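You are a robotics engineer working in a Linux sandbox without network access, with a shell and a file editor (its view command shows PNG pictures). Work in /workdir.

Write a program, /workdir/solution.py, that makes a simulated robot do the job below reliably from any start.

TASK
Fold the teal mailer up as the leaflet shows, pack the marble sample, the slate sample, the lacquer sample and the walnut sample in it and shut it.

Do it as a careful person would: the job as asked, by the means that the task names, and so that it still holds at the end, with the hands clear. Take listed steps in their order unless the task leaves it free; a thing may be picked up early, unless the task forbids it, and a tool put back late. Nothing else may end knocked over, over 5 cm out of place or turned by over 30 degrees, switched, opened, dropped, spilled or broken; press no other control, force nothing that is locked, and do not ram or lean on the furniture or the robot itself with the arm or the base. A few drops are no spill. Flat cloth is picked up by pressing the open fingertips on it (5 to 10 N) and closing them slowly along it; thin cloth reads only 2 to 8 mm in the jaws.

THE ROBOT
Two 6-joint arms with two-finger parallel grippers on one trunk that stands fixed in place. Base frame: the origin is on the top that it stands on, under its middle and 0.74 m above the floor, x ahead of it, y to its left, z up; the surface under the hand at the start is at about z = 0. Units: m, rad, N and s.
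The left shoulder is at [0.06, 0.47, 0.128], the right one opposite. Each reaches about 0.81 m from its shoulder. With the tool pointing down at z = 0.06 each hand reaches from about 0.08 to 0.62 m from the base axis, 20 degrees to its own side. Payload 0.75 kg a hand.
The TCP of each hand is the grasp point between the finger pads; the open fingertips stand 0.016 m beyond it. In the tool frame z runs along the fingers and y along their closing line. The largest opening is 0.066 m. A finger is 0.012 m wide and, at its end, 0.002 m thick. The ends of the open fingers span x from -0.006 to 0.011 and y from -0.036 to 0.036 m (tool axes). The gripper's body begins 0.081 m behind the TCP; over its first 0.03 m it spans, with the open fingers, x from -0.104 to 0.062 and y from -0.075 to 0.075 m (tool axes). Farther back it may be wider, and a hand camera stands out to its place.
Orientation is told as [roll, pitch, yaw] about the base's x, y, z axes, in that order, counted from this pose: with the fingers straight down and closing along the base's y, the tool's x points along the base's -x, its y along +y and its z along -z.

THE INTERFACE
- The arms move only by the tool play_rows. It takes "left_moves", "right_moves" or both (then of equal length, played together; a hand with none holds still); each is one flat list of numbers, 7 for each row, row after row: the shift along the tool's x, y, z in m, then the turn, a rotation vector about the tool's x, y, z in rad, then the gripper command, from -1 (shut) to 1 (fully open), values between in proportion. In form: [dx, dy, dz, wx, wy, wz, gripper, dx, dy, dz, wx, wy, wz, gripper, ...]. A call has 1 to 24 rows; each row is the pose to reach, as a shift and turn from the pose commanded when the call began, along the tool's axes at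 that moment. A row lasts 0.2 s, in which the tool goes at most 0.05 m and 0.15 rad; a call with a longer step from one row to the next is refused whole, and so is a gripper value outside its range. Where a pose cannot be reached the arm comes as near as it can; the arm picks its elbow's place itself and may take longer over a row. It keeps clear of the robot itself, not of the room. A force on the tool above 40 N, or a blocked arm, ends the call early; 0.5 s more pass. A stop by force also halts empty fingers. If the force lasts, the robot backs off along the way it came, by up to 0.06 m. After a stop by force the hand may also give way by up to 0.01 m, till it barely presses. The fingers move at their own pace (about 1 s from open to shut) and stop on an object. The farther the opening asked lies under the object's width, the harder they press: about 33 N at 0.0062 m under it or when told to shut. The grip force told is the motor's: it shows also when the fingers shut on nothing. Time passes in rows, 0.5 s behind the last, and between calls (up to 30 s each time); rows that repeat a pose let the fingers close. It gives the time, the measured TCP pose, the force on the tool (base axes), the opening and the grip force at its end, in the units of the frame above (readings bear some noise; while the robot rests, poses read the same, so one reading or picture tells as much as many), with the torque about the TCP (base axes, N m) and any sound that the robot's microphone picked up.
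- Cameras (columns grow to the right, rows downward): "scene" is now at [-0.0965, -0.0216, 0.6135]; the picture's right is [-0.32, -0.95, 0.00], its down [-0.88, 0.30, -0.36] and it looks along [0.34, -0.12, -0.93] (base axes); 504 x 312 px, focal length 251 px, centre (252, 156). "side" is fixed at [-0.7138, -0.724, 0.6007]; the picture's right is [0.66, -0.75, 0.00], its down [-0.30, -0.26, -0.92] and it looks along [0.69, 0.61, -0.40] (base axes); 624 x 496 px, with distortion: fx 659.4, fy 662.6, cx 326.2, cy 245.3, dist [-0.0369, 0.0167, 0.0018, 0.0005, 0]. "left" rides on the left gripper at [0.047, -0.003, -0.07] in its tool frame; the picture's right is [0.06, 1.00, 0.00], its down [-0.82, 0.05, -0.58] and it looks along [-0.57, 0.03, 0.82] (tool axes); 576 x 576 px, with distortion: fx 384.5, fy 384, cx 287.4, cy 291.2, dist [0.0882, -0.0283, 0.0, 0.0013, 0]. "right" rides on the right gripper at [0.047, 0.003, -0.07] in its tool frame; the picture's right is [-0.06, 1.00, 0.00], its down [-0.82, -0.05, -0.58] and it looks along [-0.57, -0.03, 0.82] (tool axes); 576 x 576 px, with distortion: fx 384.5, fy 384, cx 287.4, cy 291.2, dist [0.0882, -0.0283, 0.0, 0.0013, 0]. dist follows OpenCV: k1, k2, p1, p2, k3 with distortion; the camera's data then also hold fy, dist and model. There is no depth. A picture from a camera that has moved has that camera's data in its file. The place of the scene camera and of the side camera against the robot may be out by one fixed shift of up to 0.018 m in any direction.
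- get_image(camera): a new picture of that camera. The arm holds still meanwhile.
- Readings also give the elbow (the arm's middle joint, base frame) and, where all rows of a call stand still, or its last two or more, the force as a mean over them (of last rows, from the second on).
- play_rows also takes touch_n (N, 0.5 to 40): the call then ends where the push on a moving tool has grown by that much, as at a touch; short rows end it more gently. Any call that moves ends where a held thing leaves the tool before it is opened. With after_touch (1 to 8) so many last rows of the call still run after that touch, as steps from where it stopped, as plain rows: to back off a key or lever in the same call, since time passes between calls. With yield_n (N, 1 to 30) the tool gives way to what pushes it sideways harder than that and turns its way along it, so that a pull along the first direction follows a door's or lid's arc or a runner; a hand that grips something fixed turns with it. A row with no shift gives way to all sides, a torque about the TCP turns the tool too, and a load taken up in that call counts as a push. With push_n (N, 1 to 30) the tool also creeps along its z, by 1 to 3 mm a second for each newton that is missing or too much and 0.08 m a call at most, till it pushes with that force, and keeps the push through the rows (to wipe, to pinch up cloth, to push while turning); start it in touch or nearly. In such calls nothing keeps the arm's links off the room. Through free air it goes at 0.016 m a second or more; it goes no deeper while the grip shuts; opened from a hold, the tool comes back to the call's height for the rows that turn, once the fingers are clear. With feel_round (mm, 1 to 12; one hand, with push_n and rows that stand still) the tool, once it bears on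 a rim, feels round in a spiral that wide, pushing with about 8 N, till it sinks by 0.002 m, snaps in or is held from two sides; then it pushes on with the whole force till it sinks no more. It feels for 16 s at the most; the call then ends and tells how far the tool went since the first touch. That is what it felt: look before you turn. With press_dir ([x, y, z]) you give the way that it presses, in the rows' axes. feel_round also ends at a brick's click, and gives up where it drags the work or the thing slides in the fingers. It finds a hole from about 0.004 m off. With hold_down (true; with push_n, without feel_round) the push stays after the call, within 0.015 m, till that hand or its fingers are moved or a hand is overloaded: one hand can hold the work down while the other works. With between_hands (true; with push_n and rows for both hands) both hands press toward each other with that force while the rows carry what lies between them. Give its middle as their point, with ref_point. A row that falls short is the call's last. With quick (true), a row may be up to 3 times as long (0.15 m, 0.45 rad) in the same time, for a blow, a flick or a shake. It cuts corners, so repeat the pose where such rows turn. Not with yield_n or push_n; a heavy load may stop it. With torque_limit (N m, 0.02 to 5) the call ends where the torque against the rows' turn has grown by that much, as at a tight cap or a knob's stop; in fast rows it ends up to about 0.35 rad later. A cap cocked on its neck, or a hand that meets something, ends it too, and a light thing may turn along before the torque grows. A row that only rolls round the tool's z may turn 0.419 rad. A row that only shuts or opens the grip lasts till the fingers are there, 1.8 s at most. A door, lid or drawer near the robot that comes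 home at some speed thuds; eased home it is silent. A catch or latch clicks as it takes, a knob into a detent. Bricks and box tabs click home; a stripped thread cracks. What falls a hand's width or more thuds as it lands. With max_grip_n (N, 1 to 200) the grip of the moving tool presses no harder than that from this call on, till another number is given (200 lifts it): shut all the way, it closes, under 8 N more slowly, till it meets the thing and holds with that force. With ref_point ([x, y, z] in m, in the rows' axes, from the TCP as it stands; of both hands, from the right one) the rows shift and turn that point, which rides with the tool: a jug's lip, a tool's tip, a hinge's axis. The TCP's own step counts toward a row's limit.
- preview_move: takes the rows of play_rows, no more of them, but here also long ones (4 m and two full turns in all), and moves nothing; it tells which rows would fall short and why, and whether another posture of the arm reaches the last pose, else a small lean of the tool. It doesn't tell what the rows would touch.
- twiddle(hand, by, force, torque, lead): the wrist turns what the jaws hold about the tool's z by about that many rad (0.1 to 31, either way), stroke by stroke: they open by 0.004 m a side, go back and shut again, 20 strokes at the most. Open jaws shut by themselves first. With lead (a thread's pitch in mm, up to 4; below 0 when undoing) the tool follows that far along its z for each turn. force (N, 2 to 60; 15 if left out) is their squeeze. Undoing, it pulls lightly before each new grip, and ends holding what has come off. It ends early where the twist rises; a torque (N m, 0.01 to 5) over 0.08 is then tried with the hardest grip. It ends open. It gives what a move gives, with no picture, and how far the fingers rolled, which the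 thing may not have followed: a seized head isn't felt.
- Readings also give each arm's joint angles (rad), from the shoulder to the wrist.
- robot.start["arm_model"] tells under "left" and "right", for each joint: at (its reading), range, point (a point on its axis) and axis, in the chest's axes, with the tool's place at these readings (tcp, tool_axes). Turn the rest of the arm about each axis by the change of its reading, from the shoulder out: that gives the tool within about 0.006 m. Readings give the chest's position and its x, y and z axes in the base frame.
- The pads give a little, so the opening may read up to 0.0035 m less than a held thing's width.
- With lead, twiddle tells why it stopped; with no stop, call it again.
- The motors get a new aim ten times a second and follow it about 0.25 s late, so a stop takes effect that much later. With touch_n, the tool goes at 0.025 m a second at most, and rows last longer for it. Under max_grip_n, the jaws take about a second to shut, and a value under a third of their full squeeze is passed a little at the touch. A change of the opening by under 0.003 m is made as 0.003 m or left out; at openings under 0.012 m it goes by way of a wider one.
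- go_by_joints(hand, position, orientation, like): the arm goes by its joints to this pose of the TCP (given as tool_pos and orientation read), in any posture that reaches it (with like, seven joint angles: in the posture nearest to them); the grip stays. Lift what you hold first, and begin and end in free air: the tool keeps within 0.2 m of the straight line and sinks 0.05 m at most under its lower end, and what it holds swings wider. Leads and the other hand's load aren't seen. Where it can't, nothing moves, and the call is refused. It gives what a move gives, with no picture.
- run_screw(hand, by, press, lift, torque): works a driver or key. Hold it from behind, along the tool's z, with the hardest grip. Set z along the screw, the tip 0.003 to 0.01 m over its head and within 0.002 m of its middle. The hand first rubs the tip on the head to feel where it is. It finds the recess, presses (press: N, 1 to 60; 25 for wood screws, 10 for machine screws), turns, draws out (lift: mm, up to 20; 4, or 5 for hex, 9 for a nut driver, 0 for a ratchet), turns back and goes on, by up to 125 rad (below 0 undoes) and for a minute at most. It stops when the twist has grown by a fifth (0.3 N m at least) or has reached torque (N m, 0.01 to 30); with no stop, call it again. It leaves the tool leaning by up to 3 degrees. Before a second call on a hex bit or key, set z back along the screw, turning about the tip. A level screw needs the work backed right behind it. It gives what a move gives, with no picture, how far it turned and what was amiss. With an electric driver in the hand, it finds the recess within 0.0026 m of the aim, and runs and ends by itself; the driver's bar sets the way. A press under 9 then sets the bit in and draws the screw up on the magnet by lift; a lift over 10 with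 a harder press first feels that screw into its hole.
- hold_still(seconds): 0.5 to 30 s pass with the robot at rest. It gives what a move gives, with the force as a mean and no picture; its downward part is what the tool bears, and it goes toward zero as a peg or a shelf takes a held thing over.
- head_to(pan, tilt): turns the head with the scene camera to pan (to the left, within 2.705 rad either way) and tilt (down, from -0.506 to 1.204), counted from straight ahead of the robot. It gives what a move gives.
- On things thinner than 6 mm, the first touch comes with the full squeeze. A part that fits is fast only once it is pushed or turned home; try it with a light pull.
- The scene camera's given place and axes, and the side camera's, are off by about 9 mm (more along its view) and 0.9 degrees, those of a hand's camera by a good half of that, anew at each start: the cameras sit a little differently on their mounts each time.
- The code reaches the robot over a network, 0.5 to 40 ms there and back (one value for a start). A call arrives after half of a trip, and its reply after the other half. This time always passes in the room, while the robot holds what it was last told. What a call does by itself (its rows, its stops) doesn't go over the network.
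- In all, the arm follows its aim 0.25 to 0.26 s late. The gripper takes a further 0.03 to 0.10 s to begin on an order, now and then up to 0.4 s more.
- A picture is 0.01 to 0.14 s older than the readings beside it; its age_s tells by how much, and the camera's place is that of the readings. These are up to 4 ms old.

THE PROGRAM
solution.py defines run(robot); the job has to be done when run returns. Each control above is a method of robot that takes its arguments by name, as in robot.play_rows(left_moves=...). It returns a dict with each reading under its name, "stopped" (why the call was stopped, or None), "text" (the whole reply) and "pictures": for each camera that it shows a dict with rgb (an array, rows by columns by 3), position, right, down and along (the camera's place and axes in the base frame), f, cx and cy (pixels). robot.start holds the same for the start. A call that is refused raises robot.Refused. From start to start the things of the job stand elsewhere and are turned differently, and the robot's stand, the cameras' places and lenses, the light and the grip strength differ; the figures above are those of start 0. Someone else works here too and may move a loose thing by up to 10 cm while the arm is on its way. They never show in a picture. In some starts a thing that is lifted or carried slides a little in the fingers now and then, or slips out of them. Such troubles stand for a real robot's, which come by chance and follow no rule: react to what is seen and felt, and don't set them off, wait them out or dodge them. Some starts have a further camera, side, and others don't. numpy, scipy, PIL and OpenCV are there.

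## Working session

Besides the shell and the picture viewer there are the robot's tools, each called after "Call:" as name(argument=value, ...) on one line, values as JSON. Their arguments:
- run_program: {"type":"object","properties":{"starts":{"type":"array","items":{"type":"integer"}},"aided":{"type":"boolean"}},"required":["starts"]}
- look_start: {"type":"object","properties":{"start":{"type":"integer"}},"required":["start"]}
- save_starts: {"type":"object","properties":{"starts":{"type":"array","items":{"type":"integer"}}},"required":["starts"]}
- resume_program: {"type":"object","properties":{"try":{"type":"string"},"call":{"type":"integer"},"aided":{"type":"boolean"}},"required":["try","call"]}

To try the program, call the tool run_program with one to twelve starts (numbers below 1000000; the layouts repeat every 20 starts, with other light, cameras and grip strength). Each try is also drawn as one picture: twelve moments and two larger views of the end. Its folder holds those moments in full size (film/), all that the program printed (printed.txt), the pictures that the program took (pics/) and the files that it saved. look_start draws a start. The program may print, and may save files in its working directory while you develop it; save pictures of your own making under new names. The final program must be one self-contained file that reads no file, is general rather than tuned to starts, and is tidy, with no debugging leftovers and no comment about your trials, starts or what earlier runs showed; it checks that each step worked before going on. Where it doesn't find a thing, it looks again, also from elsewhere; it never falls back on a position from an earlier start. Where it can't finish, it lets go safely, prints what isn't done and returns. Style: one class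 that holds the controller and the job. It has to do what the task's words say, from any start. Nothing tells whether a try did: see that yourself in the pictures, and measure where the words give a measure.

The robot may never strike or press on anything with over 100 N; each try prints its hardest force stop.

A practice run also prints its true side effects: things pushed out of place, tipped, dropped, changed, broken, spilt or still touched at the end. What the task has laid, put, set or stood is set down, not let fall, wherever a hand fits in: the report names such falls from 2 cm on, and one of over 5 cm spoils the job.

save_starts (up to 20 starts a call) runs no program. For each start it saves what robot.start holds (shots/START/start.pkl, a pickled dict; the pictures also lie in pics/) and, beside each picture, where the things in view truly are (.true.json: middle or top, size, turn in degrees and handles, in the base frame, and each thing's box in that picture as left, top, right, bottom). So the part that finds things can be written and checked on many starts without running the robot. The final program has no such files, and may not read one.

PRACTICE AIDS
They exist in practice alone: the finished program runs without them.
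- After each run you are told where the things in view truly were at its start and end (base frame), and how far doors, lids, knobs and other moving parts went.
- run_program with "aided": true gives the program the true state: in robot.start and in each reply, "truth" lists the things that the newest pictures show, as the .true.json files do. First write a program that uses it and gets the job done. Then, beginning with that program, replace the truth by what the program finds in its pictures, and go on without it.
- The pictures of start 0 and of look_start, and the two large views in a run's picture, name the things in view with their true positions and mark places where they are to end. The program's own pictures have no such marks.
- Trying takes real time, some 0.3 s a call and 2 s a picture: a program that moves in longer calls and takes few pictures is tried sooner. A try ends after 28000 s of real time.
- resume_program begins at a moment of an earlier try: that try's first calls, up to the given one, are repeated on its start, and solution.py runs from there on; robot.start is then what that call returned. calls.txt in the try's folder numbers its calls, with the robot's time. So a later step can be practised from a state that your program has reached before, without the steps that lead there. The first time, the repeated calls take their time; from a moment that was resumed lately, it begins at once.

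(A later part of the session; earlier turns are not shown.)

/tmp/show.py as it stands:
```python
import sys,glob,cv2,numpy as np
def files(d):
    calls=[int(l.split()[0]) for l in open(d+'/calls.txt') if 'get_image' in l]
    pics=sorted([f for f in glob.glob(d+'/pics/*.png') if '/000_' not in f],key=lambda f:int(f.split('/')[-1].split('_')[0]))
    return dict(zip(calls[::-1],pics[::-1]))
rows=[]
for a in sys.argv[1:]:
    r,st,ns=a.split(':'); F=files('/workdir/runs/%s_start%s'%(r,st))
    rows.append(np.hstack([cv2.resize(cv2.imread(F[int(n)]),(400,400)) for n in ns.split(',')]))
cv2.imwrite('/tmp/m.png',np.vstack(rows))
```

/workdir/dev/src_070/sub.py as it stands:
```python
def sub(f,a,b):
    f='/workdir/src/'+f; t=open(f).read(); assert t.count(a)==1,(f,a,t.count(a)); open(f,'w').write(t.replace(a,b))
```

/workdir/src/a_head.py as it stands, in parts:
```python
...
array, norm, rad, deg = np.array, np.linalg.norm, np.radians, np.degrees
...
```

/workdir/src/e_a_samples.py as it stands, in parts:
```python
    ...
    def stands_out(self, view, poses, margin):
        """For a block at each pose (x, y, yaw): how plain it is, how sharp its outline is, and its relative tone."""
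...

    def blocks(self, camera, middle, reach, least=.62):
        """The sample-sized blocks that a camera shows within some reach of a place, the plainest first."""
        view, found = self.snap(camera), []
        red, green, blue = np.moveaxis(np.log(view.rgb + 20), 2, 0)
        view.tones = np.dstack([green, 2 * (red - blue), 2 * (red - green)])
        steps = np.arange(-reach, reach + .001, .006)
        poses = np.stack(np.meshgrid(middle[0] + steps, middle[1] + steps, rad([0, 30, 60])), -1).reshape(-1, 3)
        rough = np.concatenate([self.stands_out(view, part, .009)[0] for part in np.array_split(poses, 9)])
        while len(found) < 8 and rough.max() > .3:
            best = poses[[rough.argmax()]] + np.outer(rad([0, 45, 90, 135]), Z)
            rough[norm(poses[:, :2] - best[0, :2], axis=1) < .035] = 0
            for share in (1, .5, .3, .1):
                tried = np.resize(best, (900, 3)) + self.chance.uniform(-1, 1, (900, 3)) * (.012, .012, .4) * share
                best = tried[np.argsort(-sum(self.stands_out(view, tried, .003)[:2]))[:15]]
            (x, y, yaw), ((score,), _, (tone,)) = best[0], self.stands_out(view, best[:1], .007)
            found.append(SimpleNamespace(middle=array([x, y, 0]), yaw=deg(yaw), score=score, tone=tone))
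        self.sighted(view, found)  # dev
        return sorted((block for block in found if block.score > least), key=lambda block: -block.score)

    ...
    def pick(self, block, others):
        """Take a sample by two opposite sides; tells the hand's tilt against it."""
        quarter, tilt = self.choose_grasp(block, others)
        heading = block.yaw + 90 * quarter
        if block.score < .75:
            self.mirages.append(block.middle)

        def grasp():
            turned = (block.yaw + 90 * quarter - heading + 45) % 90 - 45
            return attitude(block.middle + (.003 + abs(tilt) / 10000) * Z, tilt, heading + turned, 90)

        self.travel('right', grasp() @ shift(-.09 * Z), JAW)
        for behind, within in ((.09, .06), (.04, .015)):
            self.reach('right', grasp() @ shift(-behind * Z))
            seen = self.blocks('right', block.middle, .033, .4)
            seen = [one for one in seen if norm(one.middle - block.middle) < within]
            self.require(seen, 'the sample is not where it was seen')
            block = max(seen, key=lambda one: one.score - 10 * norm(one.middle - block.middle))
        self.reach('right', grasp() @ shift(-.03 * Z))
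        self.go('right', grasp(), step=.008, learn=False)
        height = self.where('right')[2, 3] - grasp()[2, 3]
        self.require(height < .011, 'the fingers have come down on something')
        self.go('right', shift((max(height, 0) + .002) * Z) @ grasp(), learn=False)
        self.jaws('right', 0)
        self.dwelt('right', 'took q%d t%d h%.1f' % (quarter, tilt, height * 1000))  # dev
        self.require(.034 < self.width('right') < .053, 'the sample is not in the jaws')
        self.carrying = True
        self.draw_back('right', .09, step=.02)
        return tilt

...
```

```bash
cd /workdir/src; cat dev.py; cat x.py; cat /workdir/lg.sh; cat /tmp/td.py
```

```text
import builtins, pickle, os, sys, time, traceback
np.set_printoptions(precision=1, suppress=True, linewidth=200)
_log = open('log.txt', 'w'); _looks = open('looks.pkl', 'wb')
def print(*a): builtins.print(*a, file=_log, flush=True)
def short(n): return ''.join(w[:2] if w in ('wall', 'wing') else w[0] for w in n.split())
def true_box(T, ang):
    m = T['teal mailer']; F = unfold(np.eye(4), ang); P = [((0, 0), m['centre'])]
    for n, p in PANELS.items():
        t = T.get('teal mailer ' + n)
        if t and 'ear' not in n and 'wing' not in n and (p.parent == 'floor' or p.parent in ang and abs(ang[p.parent]) < 1 and abs(ang.get(PANELS[p.parent].parent, 0)) < 1 and abs(ang.get('back wall', 9)) < 1): P.append((at(F[n], p.hinge)[:2], t['pivot']))
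    a = array([complex(*p[0]) for p in P]); b = array([complex(*p[1][:2]) for p in P])
    r = ((b - b.mean()) * np.conj(a - a.mean())).sum() + .001 * np.exp(1j * rad(m['yaw'] + 90)); r /= abs(r); o = b.mean() - r * a.mean()
    return place(o.real, o.imag, deg(np.angle(r)))
EXTRA = dict(locked=set(), fetching=None, filled=None, mirages=[], grasps=[])
class Dev(MailerPacker):
    VERBOSE = False
    def __init__(s, robot, resume=None):
        s.n = 0; s.T = {}; s.shots = []; s.fresh = {}; s.shown = {}
        if resume: s.__dict__.update(EXTRA); s.__dict__.update(pickle.load(open('/workdir/runs/%s/state_%s.pkl' % resume, 'rb'))); s.robot = robot; [setattr(a, 'effort', 1.) for a in s.arm.values() if not hasattr(a, 'effort')]
        else: MailerPacker.__init__(s, robot)
    def troubled(s, e):
        if type(e) is not RuntimeError: print('CRASH', traceback.format_exc())
    def note(s, reply, aims=None):
        s.n += 1; MailerPacker.note(s, reply, aims)
        if 'out of reach' in reply['text']: print('  RAW', reply['text'][reply['text'].index('out of reach'):][:400].replace('\n', ' / '))
        for l in reply['text'].split('\n'):
            if re.search('^heard|stopped|short by', l): print('  !!', s.n, s.who(), l.replace('; the commanded pose is now the measured one', '').replace('out of reach, approached as far as the arm can', 'short')[:150])
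    def picture(s, c):
        reply = s.robot.get_image(camera=c); s.n += 1; p = reply['pictures'][c]
        s.fresh.update({t['name']: t for t in reply.get('truth', [])})
        s.shots.append((s.n, c, {k: v for k, v in p.items() if k != 'rgb'}, {k: v for k, v in s.last.items() if k not in ('pictures', 'truth', 'text', 'arm_model')}))
        return p
    def may_reach(s, h, goal): s.n += 1; return MailerPacker.may_reach(s, h, goal)
    def who(s):
        f = sys._getframe(1); names = []
        while f:
            n = f.f_code.co_name
            if n not in ('who', 'note', 'send', 'play', 'look', 'absorb', 'fitted', 'go', 'dwelt', 'routed', 'run', 'attempt', 'do_job', 'go_on', '<lambda>', 'travel') and f.f_globals is globals(): names.append(n)
            f = f.f_back
        return '<'.join(names[:2])
    def routed(s, h, least, first, last):
        if least[0] > .5 or s.VERBOSE: print('  route', s.who(), h, 'cost %.1f ends %.0f %.0f' % (least[0], first * 1000, last * 1000))
    def hand(s, h):
        T = s.where(h); e = gap(s.arm[h].goal, T)
        return '%s tip %s err %s F %.0f w %.1f' % (h[0], at(inverse(s.box), at(T, TIP)) * 1000, s.box[:3, :3].T @ e[:3] * 1000, norm(s.last[h + '_wrist_force']), s.width(h) * 1000)
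    def truth(s):
        T, s.fresh = s.fresh, {}; s.T.update(T)
        ang = {n[12:]: t['now'] for n, t in T.items() if 'now' in t and n.startswith('teal mailer')}
        return T, ang, true_box(T, ang) if 'teal mailer' in T else None
    def dwelt(s, h, tag):
        if not s.VERBOSE: return print('  at', s.n, tag, s.hand(h))
        for c in ('scene', h): s.picture(c)
        s.shots = []; T, ang, B = s.truth(); ch = {short(n): a for n, a in ang.items() if abs(a - s.shown.get(n, 0)) > 2}; s.shown.update(ang)
        print('  at', s.n, tag, s.hand(h), ch, 'box', B is not None and gap(s.box, B)[[0, 1, 5]] * (1000, 1000, 57.3))
    def absorb(s, views, drift):
        prior = dict(state=s.state.copy(), doubt=s.doubt.copy(), angle=dict(s.angle), box=s.box, seen={h: s.arm[h].seen_at for h in HANDS}, drift=drift); t0 = time.process_time()
        MailerPacker.absorb(s, views, drift)
        T, ang, B = s.truth()
        pickle.dump(dict(prior=prior, shots=s.shots[-len(views):], truth=(ang, B), who=s.who(), post=s.state.copy(), n=s.n), _looks); _looks.flush(); s.shots = []
        e = gap(B, s.box)[[0, 1, 5]] * (1000, 1000, 57.3) if B is not None else '?'
        ch = ' '.join('%s %.0f(%+.0f)' % (short(n), a, s.angle[n] - a) for n, a in ang.items() if abs(a - s.shown.get(n, 0)) > 3 or abs(s.angle[n] - a) > 5)
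        s.shown.update({n: a for n, a in ang.items() if abs(a - s.shown.get(n, 0)) > 3}); tilt = T.get('teal mailer', {}).get('tilt')
        print('L', s.n, s.who(), (s.state[PLACE] * (1000, 1000, 57.3)).round().astype(int), 'e', e, ' '.join('%s%.0f' % (c[0], 100 * a) for c, a in s.agreement.items()), ch, 'TILT %s' % tilt if tilt else '')
    def fitted(s, views, best): pass
    def sighted(s, view, found):
        T, s.fresh = s.fresh, {}; s.T.update(T); s.shots = []; out = ''
        S = {n: t for n, t in s.T.items() if n.endswith('sample')}
        for b in sorted(found, key=lambda b: -b.score)[:5]:
            n = min(S, key=lambda n: norm(b.middle[:2] - S[n]['centre'][:2])) if S else None; e = (b.middle[:2] - S[n]['centre'][:2]) * 1000 if S else array([99, 99])
            out += ' %s%.0f (%.0f %.0f y%.0f)' % (n[0], b.score * 100, *e, (b.yaw - S[n]['yaw'] + 90) % 180 - 90) if norm(e) < 30 else ' ?%.0f' % (b.score * 100)
        print('B', s.n, view.camera, out)
    def counted(s, filled):
        print('  filled %.2f' % (filled.sum() / 125), ' '.join('%s%s t%s' % (n[0], (at(inverse(s.box), t['centre']) * 1000).round(), t['tilt']) for n, t in s.T.items() if n.endswith('sample') and norm(at(inverse(s.box), t['centre'])) < .11))
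    def bear(s, h, goal, force):
        z = MailerPacker.bear(s, h, goal, force); print('  bear', s.who(), 'z %.1f' % (z * 1000), s.hand(h)); return z
    def mark(s, name):
        s.wait(.5)
        d = {k: v for k, v in s.__dict__.items() if k not in ('robot', 'steps', 'finish')}; d['last'] = {k: v for k, v in s.last.items() if k != 'pictures'}
        pickle.dump(d, open('state_%s.pkl' % name, 'wb')); print('MARK', name, 'call', s.n, 't', s.last['time_s'])
    def attempt(s, words, step, *rest):
        ok = MailerPacker.attempt(s, words, step, *rest); s.mark(re.sub(r'\W+', '_', words)); return ok
    def go_on(s, first='', last=None):
        steps = list(s.steps()); i = [first in w[0] for w in steps].index(True); j = [last in w[0] for w in steps].index(True) + 1 if last else 99
        s.steps = lambda: steps[i:j]
        if last: s.finish = lambda: 0
        try: s.do_job()
        except Exception: print('CRASH', traceback.format_exc())
class Ex(Dev):
    def __init__(s, robot):
        Dev.__init__(s, robot)
        r = np.random.default_rng(int(abs(sum(robot.start['left_tool_pos']) + sum(robot.start['right_tool_pos'])) * 1e4))
        s.drop = [int(r.integers(4)), r.uniform(.15, 1)]; a = r.uniform(0, 6.28); s.jolt = [int(r.integers(2)), r.uniform(.04, .1) * array([np.cos(a), np.sin(a), 0]) + Z * r.uniform(-.3, .3)]
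    def travel(s, h, goal, opening=0.):
        Dev.travel(s, h, goal, opening)
        if s.jolt and s.who().startswith('approach') and not any(s.holds.values()):
            s.state[PLACE] += s.jolt[1]; s.box = s.shape(s.state)[0]; print('JOLT', s.jolt[1] * 1000); s.jolt = None
    def play(s, **paths):
        if s.carrying and s.drop and s.drop[0] == len(s.packed) and s.who().startswith('approach'):
            rows = paths['right'][:max(1, int(len(paths['right']) * s.drop[1]))]; s.drop = None; s.carrying = False
            Dev.play(s, right=rows + [(rows[-1][0], s.width('right') + .008, None)] * 3); s.jaws('right', 0)
            print('DROP at', at(s.where('right'), TIP) * 1000, s.hand('right'))
            raise RuntimeError('the sample has slipped out of the fingers')
        Dev.play(s, **paths)
def run(robot):
    Ex(robot).go_on()
#!/bin/sh
# lg.sh run start [from-mark]
sed -n "/${3:-.}/,\$p" /workdir/runs/$1_start${2:-0}/log.txt | sed -E "s/'//g; s/  +/ /g; s/\[ /[/g; s/ \]/]/g; s/\.( |\])/\1/g; s/<steps//; s/raise_//g" | cut -c1-170
exec(open('/tmp/tb.py').read().split('def one')[0])
def one(o):
    s=T(o); out=[]; left=[k for k in SAMPLES if k not in o['packed']]
    if o['camera']=='scene': kind,c,r='scene',(.18,-.1),.33
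    else:
        C=o['pose']; g=C[:3,3]-C[:3,2]*C[2,3]/C[2,2]; near=[k for k in left for l in [at(inverse(C),o['truth'][k]['centre'])] for x,y in [l[:2]/l[2]*384+(287,291)] if 0<l[2]<.21 and 200<x<380 and 70<y<230]
        kind,c,r=('near',array(o['truth'][near[0]]['centre'])+mm(5,-4,0),.033) if near else ('wide',g,.15)
    for b in s.blocks(o['camera'],c,r,0):
        sc,sh,_=s.stands_out(s.v,array([[*b.middle[:2],rad(b.yaw)]]),.007); sh3=s.stands_out(s.v,array([[*b.middle[:2],rad(b.yaw)]]),.003)[1]
        k=min(SAMPLES,key=lambda k:norm(b.middle[:2]-o['truth'][k]['centre'][:2])); e=norm(b.middle[:2]-o['truth'][k]['centre'][:2]); y=abs((b.yaw-o['truth'][k]['yaw']+45)%90-45)
        out.append((kind,k,e,y,sc[0],sh[0],sh3[0],o['run'],o['n'],b.score))
    return out
if __name__=='__main__':
    with Pool(2) as P: R=sum(P.map(one,[o for o in SET if (o['run'],o['n']) not in (('081_start138',645),) ]),[])
    pickle.dump(R,open('/tmp/td.pkl','wb')); np.set_printoptions(suppress=True)
    for kind in ('scene','near','wide'):
        tr=array([x[4:7]+x[9:] for x in R if x[0]==kind and x[2]<.012 and x[3]<10]); fa=array([x[4:7]+x[9:] for x in R if x[0]==kind and x[2]>.02]+[[0]*4])
        for nm,f in (('score',lambda a:a[:,0]),('sharp7',lambda a:a[:,1]),('sharp3',lambda a:a[:,2]),('mean',lambda a:(a[:,0]+a[:,2])/2),('used',lambda a:a[:,3])):
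            print(kind,len(tr),len(fa),nm,'true',np.percentile(f(tr)*100,[0,1,3,10,50]).round(),'false',np.percentile(f(fa)*100,[50,90,97,99,100]).round())
```

```bash
cd /workdir/src; cat /tmp/tb.py; cat /tmp/tsc.py; cat /tmp/mkset.py; cat sub.py
```

```text
import os,pickle,json,glob,re,sys,time
from multiprocessing import Pool
src=''.join(open('/workdir/src/'+f).read() for f in('a_head.py','a2_tables.py','b_arms.py','c_eyes.py','d_job.py','e_a_samples.py')); exec(src)
SET=pickle.load(open('/tmp/blockset.pkl','rb'))
class T(MailerPacker):
    def __init__(s,o): s.o=o; s.state=None; s.chance=np.random.default_rng(int(os.environ.get("SEED",0)))
    def sighted(s,*a): pass
    def camera_pose(s,v,st): return s.o['pose']
    def snap(s,camera):
        shot=s.o['shot']; f,centre=shot['f'],array([shot['cx'],shot['cy']])
        lens=array([[f,0,centre[0]],[0,shot.get('fy',f),centre[1]],[0,0,1]]); ideal=array([[f,0,centre[0]],[0,f,centre[1]],[0,0,1]])
        rgb=cv2.undistort(np.float32(cv2.imread(s.o['file'])[...,::-1]),lens,array(shot.get('dist',[0.]*5)),None,ideal)
        s.v=SimpleNamespace(camera=camera,f=f,centre=centre,q=None if camera=='scene' else 1,rgb=cv2.GaussianBlur(rgb,(0,0),.5 if camera=='scene' else 1.)); return s.v
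def one(o):
    name=o['name']; t=o['truth'][name]; s=T(o); t0=time.time()
    c=array(t['centre'])*(1,1,0)+mm(5,-4,0); b=sorted(s.blocks('right',c,.033,0),key=lambda one:-(one.score-10*norm(one.middle-c)))
    if not b: return o,name,0,np.full(2,99.),99,None
    b=b[0]; e=(b.middle[:2]-t['centre'][:2])*1000; y=(b.yaw-t['yaw']+90)%180-90
    im=np.uint8(s.v.rgb.clip(0,255))[...,::-1].copy()
    for z in (.005,.021):
        P=at(place(*b.middle[:2],b.yaw),[(x*.02,yy*.025,z) for x,yy in((1,1),(1,-1),(-1,-1),(-1,1))]); cv2.polylines(im,[np.int32(project(s.v,o['pose'],P)[0])],True,(0,255,0) if z>.01 else (255,0,0),2)
    cv2.putText(im,'%s %d %.0f'%(o['run'][:3]+'_'+o['run'][9:],o['n'],b.score*100),(5,400),0,1.1,(0,0,255),3)
    return o,name,b.score,e,y,cv2.resize(im[:420,50:520],(235,210))
if __name__=='__main__':
    todo=[]
    for o in SET:
        if o['camera']!='right' or o['n'] in (645,) and '138' in o['run']: continue
        for k in SAMPLES:
            l=at(inverse(o['pose']),o['truth'][k]['centre']); x,y=l[:2]/l[2]*384+(287,291)
            if k not in o['packed'] and 0<l[2]<.21 and 200<x<380 and 0<y<230: todo.append(dict(o,name=k))
    with Pool(2) as P: R=P.map(one,todo)
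    for name in SAMPLES:
        r=[x for x in R if x[1]==name]; y=np.abs([x[4] for x in r]); e=array([norm(x[3]) for x in r]); sc=array([x[2] for x in r])
        print(name,len(r),'score',np.percentile(sc*100,[0,10,50]).round(),'yaw err',np.percentile(y,[50,90,100]).round(1),'pos err',np.percentile(e,[50,90,100]).round(1))
    W=sorted([x for x in R if x[5] is not None],key=lambda x:-(abs(x[4]) if len(sys.argv)>1 else -x[2]))[:15]
    for x in W: print(x[0]['run'].replace('_start','_'),x[0]['n'],x[1][0],round(x[2]*100),x[3].round(),round(x[4]),end=' | ')
    cv2.imwrite('/tmp/m.png',np.vstack([np.hstack([x[5] for x in W[i:i+5]]) for i in (0,5,10)]))
exec(open('/tmp/tb.py').read().split('def one')[0])
def one(o):
    s=T(o); s.packed=o['packed']; s.mirages=[]; t0=time.process_time(); s.travel=lambda *a:1/0
    bl=s.blocks('scene',(.18,-.1),.33,0); dt=time.process_time()-t0; out=[]; used=set()
    for k in SAMPLES:
        if k in o['packed']: continue
        t=o['truth'][k]; i=min(range(len(bl)),key=lambda i:norm(bl[i].middle[:2]-t['centre'][:2])); b=bl[i]; used.add(i)
        out.append((k,b.score,norm(b.middle[:2]-t['centre'][:2])*1000,abs((b.yaw-t['yaw']+90)%180-90),b.tone,o['run'],o['n']))
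    return out,max([b.score for i,b in enumerate(bl) if i not in used],default=0),dt
with Pool(2) as P: R=P.map(one,[o for o in SET if o['camera']=='scene'])
for k in SAMPLES:
    r=[x for a in R for x in a[0] if x[0]==k]; print(k,len(r),'score',np.percentile([x[1]*100 for x in r],[0,10,50]).round(),'pos',np.percentile([x[2] for x in r],[50,90,100]).round(),'yaw',np.percentile([x[3] for x in r],[50,90,100]).round(),'tone',np.round(np.mean([x[4] for x in r],0),2),np.round(np.std([x[4] for x in r],0),2))
print('false',np.percentile([a[1]*100 for a in R],[50,90,100]).round(),'time',np.mean([a[2] for a in R]))
print([(x[0],x[5],x[6],round(x[1]*100),round(x[2]),round(x[3])) for a in R for x in a[0] if x[1]<.7 or x[3]>15][:20])
import pickle,json,glob,re,sys
sys.path.insert(0,'/workdir/src'); from lay import L
src=''.join(open('/workdir/src/'+f).read() for f in('a_head.py','a2_tables.py','b_arms.py','c_eyes.py','d_job.py','e_a_samples.py')); exec(src)
def files(d):
    calls=[int(l.split()[0]) for l in open(d+'/calls.txt') if 'get_image' in l]
    pics=sorted([f for f in glob.glob(d+'/pics/*.png') if '/000_' not in f],key=lambda f:int(f.split('/')[-1].split('_')[0]))
    return dict(zip(calls[::-1],pics[::-1]))
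out=[]
for d in sorted(glob.glob('/workdir/runs/06[4-7]_start*')+glob.glob('/workdir/runs/070_start*')+glob.glob('/workdir/runs/08[16]_start*')):
    n=int(d.split('start')[1])%20; F=files(d); st=None
    for l in open(d+'/log.txt'):
        m=re.match(r'MARK (\w+)',l)
        if m: st=m[1]
        if l.startswith('DROP'): st=None
        m=re.match(r'B (\d+) (right|scene) +(.*)',l)
        if m and st and int(m[1]) in F:
            S=pickle.load(open(d+'/state_%s.pkl'%st,'rb')); f=F[int(m[1])]; p=json.load(open(f[:-3]+'json'))
            if m[2] not in f: continue
            class R: start=pickle.load(open('/workdir/shots/%d/start.pkl'%n,'rb'))
            s=MailerPacker(R); s.last=S['last'] if 0 else s.last; s.state=S['state']; mount=s.snap.__func__ and None
            axes=Rotation.from_matrix(np.c_[p['right'],p['down'],p['along']]).as_matrix(); C=pose(axes,p['position'])
            view=SimpleNamespace(camera=m[2],mount=C,q=None)
            if m[2]=='right':
                p0=R.start['pictures']['right']; M0=inverse(s.reading('right'))@pose(Rotation.from_matrix(np.c_[p0['right'],p0['down'],p0['along']]).as_matrix(),p0['position'])
                view.q=s.posture('right',C@inverse(M0))[0]; view.mount=M0
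            out.append(dict(run=d.split('/')[-1],n=int(m[1]),camera=m[2],file=f,shot=p,pose=s.camera_pose(view,s.state),log=m[3],packed=S['packed'],truth={k:S['T'].get(k+' sample',L[n][k+' sample']) for k in SAMPLES}))
pickle.dump(out,open('/tmp/blockset.pkl','wb')); print(len(out),sum(o['camera']=='right' for o in out))
def sub(f,a,b):
    f='/workdir/src/'+f; t=open(f).read(); assert t.count(a)==1,(f,a,t.count(a)); open(f,'w').write(t.replace(a,b))
```

```bash
cd /workdir; ./lg.sh 086 207 "MARK fold_in_the_right_lid" | head -70
```

```text
MARK fold_in_the_right_lid_wing call 794 t 1066.5
L 800 approach<press_on [240 67 1] e [-0.2 -0 0.3] s83 r94 
 bear bear<press_on z -0.2 r tip [-38.9 -90.9 68.1] err [-0.1 0 0] F 19 w 0.0
L 810 approach<crease_tuck [241 69 1] e [-0.1 -0.2 0.2] s83 l72 
 at 817 tuck l tip [32.3 18.8 181.6] err [0.3 -1.1 0.7] F 9 w 1.9
L 823 crease_tuck [241 69 1] e [0.2 -0.3 0.4] s76 l76 tf 56(-2) 
MARK crease_the_tuck_flap call 824 t 1117.0
L 828 approach<shut_lid [241 69 1] e [0.2 -0.9 0.1] s75 l97 
 at 831 2 90 l tip [34.5 11.7 184.6] err [-2.9 1.6 0.4] F 5 w 42.6
 at 832 2 112 l tip [40.9 11.6 183.8] err [1.3 2.1 15.5] F 22 w 42.6
 !! 833 shut_lid stopped in row 6 (left hand): the force on the tool passed its limit at 42 N (the readings are from after the stop)
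 at 834 25 113 l tip [8.9 6.4 173.3] err [4.1 -2.6 30.7] F 28 w 44.8
 at 835 46 115 l tip [-8.4 11 124.4] err [8.1 1.2 9] F 4 w 45.4
 at 837 56 116 l tip [-12.1 12.4 107.1] err [10.6 2.5 6.2] F 4 w 45.8
 at 838 61 116 l tip [-14.4 12.9 95.1] err [10.8 2.8 1.4] F 3 w 45.4
 at 839 67 112 l tip [-17.3 14.2 85.3] err [11.6 4 0.3] F 4 w 48.6
 at 843 down l tip [-38.3 12.2 69.8] err [0.5 1.1 -0.1] F 8 w 65.6
L 847 press_lid<shut_lid [281 56 -17] e [-1.8 -1.3 0.4] s64 l84 rlwi 88(-8) llwi 88(-2) lwat 90(-9) tf 45(+30) 
Trying to shut the lid: the lid does not stay shut.
L 856 regroup [281 54 -18] e [-1.7 -3 0.3] s67 l70 r64 rlwi 88(-7) lwat 90(-9) l 58(+0) 
L 861 regroup [283 56 -18] e [-0.1 -1.7 0.1] s71 lwat 90(-9) liwa 90(+8) 
L 865 approach<press_on [284 57 -18] e [0.3 -0.6 0.1] s70 r75 rlwi 88(-18) 
 bear bear<press_on z -1.0 r tip [-37.8 -91.7 67.1] err [-0 -0.1 -0.1] F 19 w 0.0
L 875 approach<shut_lid [284 58 -18] e [-0.5 -1.9 0.3] s76 l97 rlwi 89(-19) 
 at 880 45 90 l tip [-32.3 9.5 119.1] err [-3.9 -0.7 -8] F 8 w 48.0
 at 881 45 115 l tip [-22.3 9.4 108.7] err [-6.2 -0.8 -8.1] F 9 w 45.8
 at 882 46 115 l tip [-22.4 9.5 105] err [-5.4 -0.7 -10.3] F 3 w 45.8
 at 884 56 116 l tip [-23.8 13.5 90.7] err [-0.8 3.2 -10.1] F 5 w 45.4
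 at 885 61 116 l tip [-25.4 13.5 84.9] err [0.1 3.2 -8.7] F 5 w 45.4
 at 886 67 112 l tip [-29.9 14.3 75.7] err [-0.6 4.1 -9.1] F 5 w 48.3
 at 890 down l tip [-47.1 12.5 68.8] err [-0.8 0.3 -0.7] F 21 w 65.6
L 894 press_lid<shut_lid [303 50 -22] e [-2.6 -1.1 -0] s66 l79 rlwi 88(-20) lwat 89(-9) tf 48(+8) 
Trying to shut the lid: the lid does not stay shut.
L 903 regroup [305 49 -22] e [-1.4 -2.4 -0] s71 l77 r75 rlwi 88(-21) lwat 89(-9) 
L 908 regroup [306 50 -22] e [0.3 -1.1 -0.1] s72 lwat 89(-9) liwa 90(+8) 
Trying to shut the lid: the right hand cannot reach that far.
L 912 regroup [307 50 -22] e [0.7 -0.6 -0.2] s72 l50 r50 lwat 89(-9) liwa 90(+8) 
L 917 regroup [307 50 -22] e [0.8 -0.7 -0.1] s72 lwat 89(-9) liwa 90(+8) 
Trying to shut the lid: the right hand cannot reach that far.
MARK shut_the_lid call 919 t 1251.1
MARK take_the_hands_away call 922 t 1254.5
Not done: shut the lid.
```

```bash
cd /workdir; ./lg.sh 086 206 "MARK pack_the_marble" | head -50; ./lg.sh 086 206 "MARK fold_in_the_left_ears" | head -75
```

```text
MARK pack_the_marble_sample call 918 t 1203.0
B 919 scene w90 (1 -4 y-0) s89 (0 -5 y-1) ?50 l50 (2 -5 y-1) ?39
B 922 right w79 (-3 -3 y-1) ?57 ?52 ?52 ?51
B 924 right w86 (-3 -3 y-2) ?56 ?53 ?52 ?41
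B 926 right l91 (2 -2 y-1) w81 (0 1 y2) ?52 ?49 ?43
B 933 right s73 (-5 -1 y-1) ?46
B 937 right s40 (16 -10 y87) s39 (-10 -7 y-86)
Trying to pack the slate sample: the sample is not where it was seen.
L 943 regroup [240 70 0] e [1.6 -2.5 -0.2] s82 l50 r50 
L 948 regroup [240 70 0] e [1.7 -2.7 0.1] s82 
L 950 contents<arrived [240 70 0] e [1.7 -2.7 0.1] s82 
 filled 1.30 m[35 36 11] t0
B 951 scene w92 (0 -4 y-0) s89 (0 -5 y-0) l60 (1 -5 y0) ?49 ?49
B 954 right w77 (-3 -3 y-1) ?52 ?51 ?51 ?49
B 956 right w84 (-2 -3 y-0) ?56 ?51 ?50 ?38
B 958 right w75 (0 0 y-3) ?53 ?46 ?41 ?40
B 964 right ?30 s23 (-3 -1 y0)
Trying to pack the slate sample: the sample is not where it was seen.
L 970 regroup [237 73 -2] e [-1 0.8 -1.7] s31 l50 r37 
L 975 regroup [239 71 0] e [0.9 -2 -0] s79 
L 977 contents<arrived [239 70 0] e [1.4 -2.5 0] s82 
 filled 1.30 m[35 36 11] t0
B 978 scene w92 (-0 -4 y0) s90 (-0 -5 y-0) l49 (1 -4 y-1) ?46 ?45
B 981 right w89 (-5 1 y0) l81 (-3 1 y2) s64 (-3 1 y-4) ?56 ?56
B 986 right ?32
Trying to pack the slate sample: the sample is not where it was seen.
L 992 regroup [237 73 -1] e [-0.8 0.2 -1] s42 l50 r40 
L 997 regroup [239 71 -1] e [0.8 -2 -0] s80 
L 999 contents<arrived [239 70 0] e [1.2 -2.4 0] s82 
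 filled 1.30 m[35 36 11] t0
B 1000 scene w93 (-0 -3 y1) s89 (-1 -5 y-0) l79 (1 -5 y2) ?47 ?43
B 1007 right s73 (-4 -2 y2)
B 1012 right s70 (-3 -2 y-2)
 at 1016 took q2 t-12 h3.1 r tip [-86.1 -294.2 8.7] err [-0.2 0.4 -0.7] F 1 w 49.2
L 1020 approach<put [239 70 -1] e [0.8 -2.7 -0.3] s80 r83 
 at 1025 put r tip [32.3 -36.2 19.8] err [-2.2 -0.2 -0.2] F 5 w 49.2
L 1030 contents<arrived [239 69 0] e [0.7 -2 -0.1] s81 
 filled 2.48 m[35 36 11] t0 s[31 -35 11] t0
MARK pack_the_slate_sample call 1031 t 1325.0
B 1032 scene w91 (-0 -2 y-1) ?50 ?41 ?40 ?40
B 1035 right w90 (-4 1 y-1) l71 (-3 1 y1) ?56 ?54 ?51
B 1042 right l50 (-1 0 y-1)
B 1044 right l96 (0 1 y-0)
 at 1048 took q2 t0 h4.6 r tip [-176.5 -273.6 9.4] err [0.5 0.8 -0.3] F 1 w 48.8
 !! 1050 approach<put heard: thud
DROP at [88.8 -144.9 112.4] r tip [-149.5 -214 112.4] err [0.9 0.6 -1.8] F 4 w 0.0
Trying to pack the lacquer sample: the sample has slipped out of the fingers.
L 1057 regroup [239 69 0] e [1 -2.5 -0.3] s81 l50 r50 
L 1062 regroup [239 69 0] e [0.7 -2.2 -0.1] s82 
L 1064 contents<arrived [239 69 0] e [0.7 -2.2 -0.1] s82 
MARK fold_in_the_left_ears call 460 t 637.9
L 464 carry<hold_for [250 91 -10] e [2 -2.8 0.2] s72 
L 471 approach<pry [249 89 -10] e [1.2 -3.2 0.5] s70 l80 
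 bear bear<pry z 0.6 l tip [-23.2 221.1 26.4] err [0 -0.1 0.2] F 20 w 64.2
 at 478 slid l tip [-20.5 215.9 27.8] err [1.3 3.4 1.4] F 18 w 65.6
 at 479 slid l tip [-20.1 211.8 27.6] err [1.7 1.2 1.2] F 15 w 65.6
 at 480 slid l tip [-20.2 211.1 27.3] err [1.6 2.6 0.9] F 18 w 65.6
 at 481 slid l tip [-20.1 211 27.3] err [1.8 4.4 0.9] F 20 w 65.6
L 486 pry<start_side [248 85 -10] e [0.8 -3.3 0.4] s68 l77 liwa 23(+0) 
L 493 approach<start_side [249 86 -11] e [1.6 -2.6 0.2] s69 l91 
 at 499 (0, 6, 42) lift 0.0 l tip [-15.9 203.5 31.4] err [2.2 0.9 -1.6] F 3 w 0.0
 at 500 (20, 11, 50) lift 0.0 l tip [-17.7 171.3 68.6] err [0.4 -0.4 -1.2] F 4 w 0.0
 at 501 (50, 12, 52) lift 0.0 l tip [-18.5 126.3 92.6] err [-0.3 0 -2.1] F 4 w 0.0
 at 502 (70, 12, 52) lift 0.0 l tip [-19.1 91.9 98.5] err [-1 -0.8 -0.2] F 5 w 0.0
L 506 start_side<fold_side [249 83 -11] e [2.1 -2.1 0.6] s75 l50 liwa 34(-7) lowa 34(+0) 
L 511 carry<hold_for [248 91 -9] e [1.8 -3.4 0.4] s74 liwa 34(-8) 
 at 520 (45, 2, 26) lift 0.0 l tip [-21.2 155.2 43.4] err [-1.7 -1.1 -0.4] F 1 w 22.8
 at 521 (70, 4, 28) lift -0.2 l tip [-21.3 129.8 57.4] err [-1.2 0 -1.6] F 5 w 22.6
 at 522 (90, 10, 30) lift 0.6 l tip [-21.4 105.1 63.7] err [-1.3 0.6 0.1] F 7 w 22.6
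 at 523 (90, 45, 35) lift 0.6 l tip [-20.8 99.2 61.5] err [-0.7 0.4 -0.4] F 15 w 23.6
 at 524 (90, 70, 35) lift 0.6 l tip [-21.9 95.3 52.5] err [-1.7 0.5 -5.2] F 13 w 23.4
 at 525 (90, 90, 35) lift 0.6 l tip [-23.3 92.6 45.3] err [-3.1 -1 -4.8] F 18 w 31.8
 at 526 (90, 90, 35) lift 0.6 l tip [-25.1 89.8 36.8] err [-4.7 -1.2 -6.5] F 17 w 39.6
L 528 roll_side<fold_side [248 91 -9] e [2 -1.3 -0.1] s73 lfe 89(-5) lowa 86(+1) lwat 73(+16) liwa 66(-30) lbe 89(-3) 
 at 529 (90, 89, 37) lift 0.0 l tip [-24.7 90.7 42.4] err [-7 -0.1 -8.2] F 7 w 27.2
 !! 530 roll<fold_side stopped in row 4 (left hand): the held thing left the tool
 at 531 (90, 88, 42) lift 0.0 l tip [-18.5 86.6 44.6] err [-5.6 -1 -4.9] F 8 w 25.8
 at 532 (90, 88, 50) lift 0.0 l tip [-10.3 79.9 33.7] err [0.1 -1.1 0.5] F 9 w 37.2
 !! 533 roll<fold_side stopped in row 6 (left hand): the held thing left the tool
 at 534 (90, 90, 68) lift 0.0 l tip [-9.9 87.7 31.5] err [-0.2 -0.9 -1.1] F 4 w 22.6
 at 536 trimmed l tip [-10.2 88 32.3] err [-0.5 -0.7 -0.3] F 5 w 22.8
 at 537 pinched l tip [-10.9 91.2 35.4] err [-1.3 -4.1 -0.2] F 10 w 13.4
 at 538 level l tip [-10.9 94.1 33.1] err [-1.3 -1 0.6] F 7 w 8.4
 at 539 dragged l tip [-10.8 94.5 23.6] err [-1 -0.5 1.1] F 14 w 9.0
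 at 545 trimmed l tip [-10.2 95 32.8] err [-0.6 -0.2 0.3] F 3 w 15.2
 at 546 pinched l tip [-10.9 92.2 35.3] err [-1.2 -3.1 -0.3] F 11 w 13.6
 at 547 level l tip [-11.3 95 32.9] err [-1.6 -0.1 0.4] F 8 w 8.2
 at 548 dragged l tip [-10.7 95.4 22.8] err [-1 0.4 0.3] F 15 w 8.8
 at 554 trimmed l tip [-9.7 93.7 33.2] err [-0.1 -1.4 0.7] F 3 w 15.2
 at 555 pinched l tip [-9.5 92.6 35.5] err [0.1 -2.7 -0.2] F 11 w 13.6
 at 556 level l tip [-10.3 95.5 33.5] err [-0.6 0.4 1] F 9 w 8.2
 at 557 dragged l tip [-9.7 95.7 23.6] err [0 0.6 1.1] F 16 w 9.0
 at 563 trimmed l tip [-9.7 93.1 34.6] err [-0.1 -2 2.1] F 3 w 15.2
 at 564 pinched l tip [-9.1 92.8 36.6] err [0.5 -2.4 0.9] F 9 w 13.6
 at 565 level l tip [-9.6 95.8 34.3] err [0 0.6 1.8] F 9 w 8.2
 at 566 dragged l tip [-9.4 96.1 23.6] err [0.4 1 1.1] F 16 w 8.8
L 572 fold_side [246 92 -9] e [0.9 -2.3 0.3] s77 l87 liwa 73(-19) lwat 43(+20) lowa 52(-2) lbe 86(+1) 
Trying to fold the left wall: the left wall springs open again.
L 581 regroup [245 91 -10] e [0.7 -2.8 -0.1] s75 l92 r47 liwa 73(-13) lwat 43(+14) 
L 586 regroup [246 91 -9] e [2.1 -2.6 0.5] s82 lwat 43(+15) liwa 73(-13) 
L 589 approach<grip_front_wall [246 91 -10] e [1.9 -2.7 -0.2] s71 r57 
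L 595 grip_front_wall<hold_for [248 92 -9] e [1 -2.2 0] s79 
L 601 approach<roll_side [247 90 -9] e [0.8 -2.8 -0.4] s73 l59 lwat 43(+12) liwa 72(-12) TILT 1
 !! 607 roll<roll_side stopped in row 6 (left hand): the held thing left the tool
 at 608 (90, 70, 35) lift 0.0 l tip [-21.4 95.2 52.5] err [-1.4 0.4 -4.6] F 14 w 23.6
 at 609 (90, 90, 35) lift 0.0 l tip [-23.9 92.4 45.3] err [-3.8 -1.1 -4.1] F 21 w 31.8
 at 610 (90, 90, 35) lift 0.0 l tip [-27.2 89 36.5] err [-6.9 -2 -6.2] F 21 w 39.6
L 612 roll_side<fold_side [248 90 -10] e [1.4 -1.3 -0.3] s76 lowa 86(+2) lwat 58(+31) liwa 82(-46) 
 at 613 (90, 89, 37) lift 0.0 l tip [-25.5 91 42.3] err [-7.9 0.2 -8.2] F 5 w 25.2
 !! 614 roll<fold_side stopped in row 1 (left hand): the held thing left the tool
 at 615 (90, 88, 42) lift 0.0 l tip [-17.7 86.3 44.4] err [-4.7 -1.3 -5] F 9 w 25.6
 at 616 (90, 88, 50) lift 0.0 l tip [-10 79.7 33.2] err [0.5 -1.4 0] F 8 w 37.2
 at 617 (90, 90, 68) lift 0.0 l tip [-9.3 87.1 31.9] err [0.4 -1.4 -0.7] F 6 w 22.8
 at 619 trimmed l tip [-9.9 87.5 32.7] err [-0.2 -1.1 0.1] F 4 w 22.8
 at 620 pinched l tip [-10.6 91.1 34.8] err [-1 -4.2 -0.9] F 10 w 13.6
 at 621 level l tip [-10.3 93.6 32.4] err [-0.6 -1.5 -0.1] F 9 w 8.4
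 at 622 dragged l tip [-9.7 94 22.6] err [-0 -1 0.1] F 16 w 9.0
 at 628 trimmed l tip [-8.8 95.8 33.1] err [0.7 0.6 0.6] F 3 w 15.2
 at 629 pinched l tip [-9.9 91.6 34.6] err [-0.3 -3.7 -1.1] F 11 w 13.6
 at 630 level l tip [-10.1 94.4 32.6] err [-0.4 -0.7 0.1] F 7 w 8.4
 at 631 dragged l tip [-9.3 94.5 23.4] err [0.4 -0.5 0.9] F 15 w 8.8
 at 636 trimmed l tip [-10.6 95.3 32.8] err [-1 0.1 0.3] F 4 w 15.2
 at 637 pinched l tip [-11.1 91.9 34.2] err [-1.5 -3.4 -1.4] F 11 w 13.6
 at 638 level l tip [-10.8 94.5 32.3] err [-1.2 -0.6 -0.2] F 11 w 8.4
 at 639 dragged l tip [-9.7 94.8 23.1] err [-0.1 -0.2 0.6] F 16 w 8.8
```

```bash
cd /workdir/src; cat > /tmp/e1.py <<'EOF'
from sub import sub
sub('e_a_samples.py', """            (x, y, yaw), ((score,), _, (tone,)) = best[0], self.stands_out(view, best[:1], .007)
            found.append(SimpleNamespace(middle=array([x, y, 0]), yaw=deg(yaw), score=score, tone=tone))
""", """            (x, y, yaw), ((plain,), _, (tone,)) = best[0], self.stands_out(view, best[:1], .007)
            score = (plain + self.stands_out(view, best[:1], .003)[1][0]) / 2
            found.append(SimpleNamespace(middle=array([x, y, 0]), yaw=deg(yaw), score=score, tone=tone))
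""")
sub('e_a_samples.py', "least=.62", "least=.65")
sub('e_a_samples.py', "self.blocks('right', block.middle, .033, .4)", "self.blocks('right', block.middle, .033, .5)")
sub('e_a_samples.py', "rough.max() > .3", "rough.max() > .2")
EOF
PYTHONPATH=. python3 /tmp/e1.py; export OMP_NUM_THREADS=1; time python3 /tmp/tb.py; echo; time python3 /tmp/tsc.py
```

```text
marble 63 score [55. 78. 89.] yaw err [ 1.   2.8 85.3] pos err [ 3.   8.  50.7]
slate 66 score [44. 82. 97.] yaw err [ 0.9  2.7 89.4] pos err [3.7 6.4 8.9]
lacquer 66 score [87. 93. 97.] yaw err [0.7 1.7 3.7] pos err [3.6 6.4 7.4]
walnut 58 score [32. 89. 94.] yaw err [0.7 1.9 2.4] pos err [ 3.   5.9 33.7]
070_17 674 w 32 [34. -1.] 2 | 086_202 686 w 37 [7. 4.] 2 | 086_206 924 s 44 [1. 2.] 89 | 086_206 853 s 44 [2. 2.] 89 | 086_206 886 s 46 [7. 1.] -70 | 086_206 956 s 51 [9. 0.] -70 | 086_206 862 m 55 [50.  9.] -80 | 086_206 986 s 64 [-3. -2.] 0 | 086_218 558 m 65 [10. -7.] -85 | 086_203 547 m 69 [5. 6.] 0 | 070_14 527 m 70 [2. 1.] 0 | 086_203 551 m 71 [5. 6.] -2 | 086_206 964 s 73 [-3. -1.] 0 | 070_14 522 m 76 [2. 1.] 0 | 086_206 937 s 78 [-4. -2.] -3 | 
marble 43 score [66. 75. 82.] pos [ 6.  9. 11.] yaw [1. 3. 5.] tone [ 0.18 -0.55 -0.2 ] [0.08 0.07 0.06]
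slate 75 score [43. 84. 90.] pos [ 4.  6. 36.] yaw [1. 2. 7.] tone [-0.26 -0.65 -0.22] [0.05 0.09 0.05]
lacquer 117 score [80. 93. 96.] pos [4. 5. 6.] yaw [1. 2. 3.] tone [-0.62 -0.57 -0.15] [0.16 0.14 0.08]
walnut 147 score [88. 91. 95.] pos [ 3.  6. 75.] yaw [1. 2. 4.] tone [-0.53  0.16  0.24] [0.05 0.08 0.04]
false [57. 62. 70.] time 0.646563493292517
[('marble', '081_start111', 542, 66, 11, 4), ('slate', '081_start111', 542, 43, 36, 7)]
real	0m12.630s
user	0m23.216s
sys	0m1.028s

real	0m49.850s
user	1m23.571s
sys	0m12.124s
```

View /tmp/m.png

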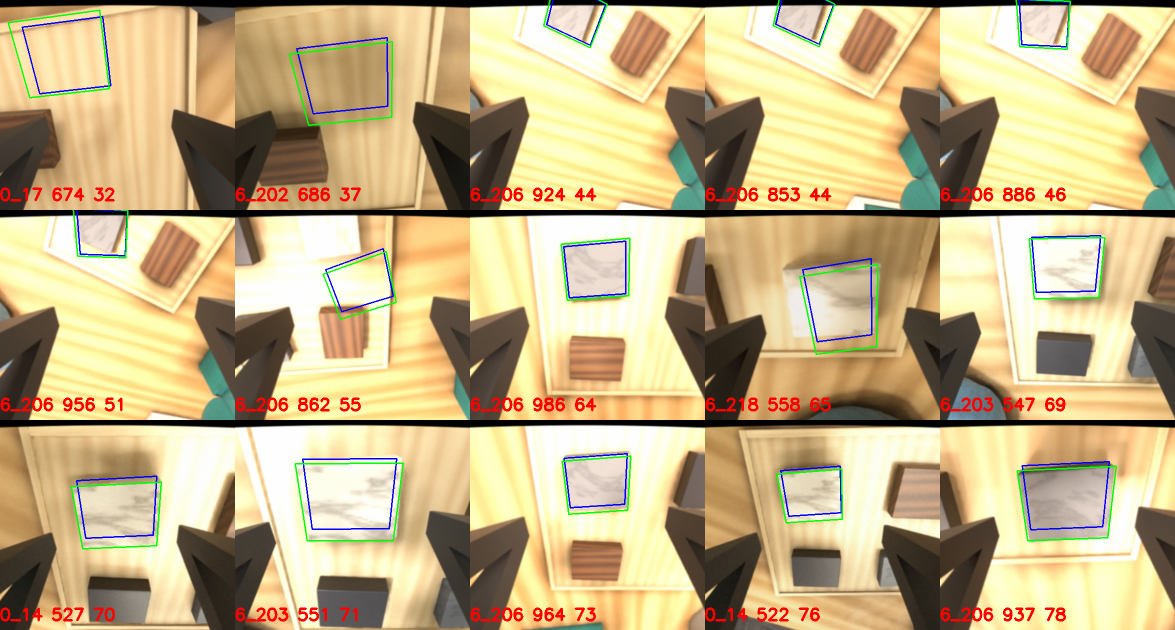

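```bash
cd /workdir; ./lg.sh 086 206 "MARK bring_the" | head -32; python3 /tmp/show.py 086:206:850,862,864 ; grep -n "get_image" runs/086_start206/calls.txt | awk '$1>0' | sed -n '1,0p'
```

```text
MARK bring_the_mailer_to_the_samples call 847 t 1122.6
B 848 scene w90 (1 -4 y0) s89 (0 -5 y-0) m88 (2 -7 y2) l59 (2 -6 y1) ?50
B 851 right w80 (-6 -3 y-1) ?62 ?54 ?52 ?49
B 853 right w79 (-4 -3 y-1) ?56 ?53 ?52 ?40
B 855 right ?68 w63 (-0 6 y4) ?62 ?44 ?44
B 862 right w63 (-7 1 y-90) ?45
B 867 right w67 (-1 -3 y-2) ?30
Trying to pack the marble sample: the sample is not where it was seen.
L 873 regroup [237 71 -1] e [-1 -1.8 -0.3] s60 l50 r78 
L 878 regroup [239 70 0] e [0.9 -2.3 0.1] s80 
L 880 contents<arrived [239 70 0] e [1.4 -2.3 0.1] s82 
 filled 0.00 
B 881 scene w91 (0 -4 y-0) s90 (0 -5 y-1) m88 (2 -6 y3) l59 (2 -5 y-1) ?49
B 884 right w78 (-4 -2 y-1) ?58 ?55 ?55 ?53
B 886 right w86 (-2 -2 y-0) ?61 ?53 ?53 ?40
B 888 right w69 (-1 1 y-1) ?57 ?43 ?42 ?41
B 893 right m70 (-2 -1 y0) ?52
B 898 right m61 (-1 -0 y1) ?45 m5 (-19 14 y-51) ?0
 at 903 took q2 t-12 h3.2 r tip [-164.8 -199.6 9.4] err [0.8 0.8 -0] F 1 w 49.2
L 907 approach<put [240 71 0] e [1.7 -1.9 0.1] s76 r92 
 at 912 put r tip [31.9 33.8 20.9] err [-2.6 -1.1 -3.1] F 4 w 49.2
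L 917 contents<arrived [240 70 0] e [1.6 -2.6 0.1] s82 
 filled 1.30 m[35 36 11] t0
MARK pack_the_marble_sample call 918 t 1203.0
B 919 scene w90 (1 -4 y-0) s89 (0 -5 y-1) ?50 l50 (2 -5 y-1) ?39
B 922 right w79 (-3 -3 y-1) ?57 ?52 ?52 ?51
B 924 right w86 (-3 -3 y-2) ?56 ?53 ?52 ?41
B 926 right l91 (2 -2 y-1) w81 (0 1 y2) ?52 ?49 ?43
B 933 right s73 (-5 -1 y-1) ?46
B 937 right s40 (16 -10 y87) s39 (-10 -7 y-86)
Trying to pack the slate sample: the sample is not where it was seen.
L 943 regroup [240 70 0] e [1.6 -2.5 -0.2] s82 l50 r50 
2:2 1.2 s get_imageTraceback (most recent call last):
  File "/tmp/show.py", line 9, in <module>
    rows.append(np.hstack([cv2.resize(cv2.imread(F[int(n)]),(400,400)) for n in ns.split(',')]))
                                                 ~^^^^^^^^
KeyError: 850
```

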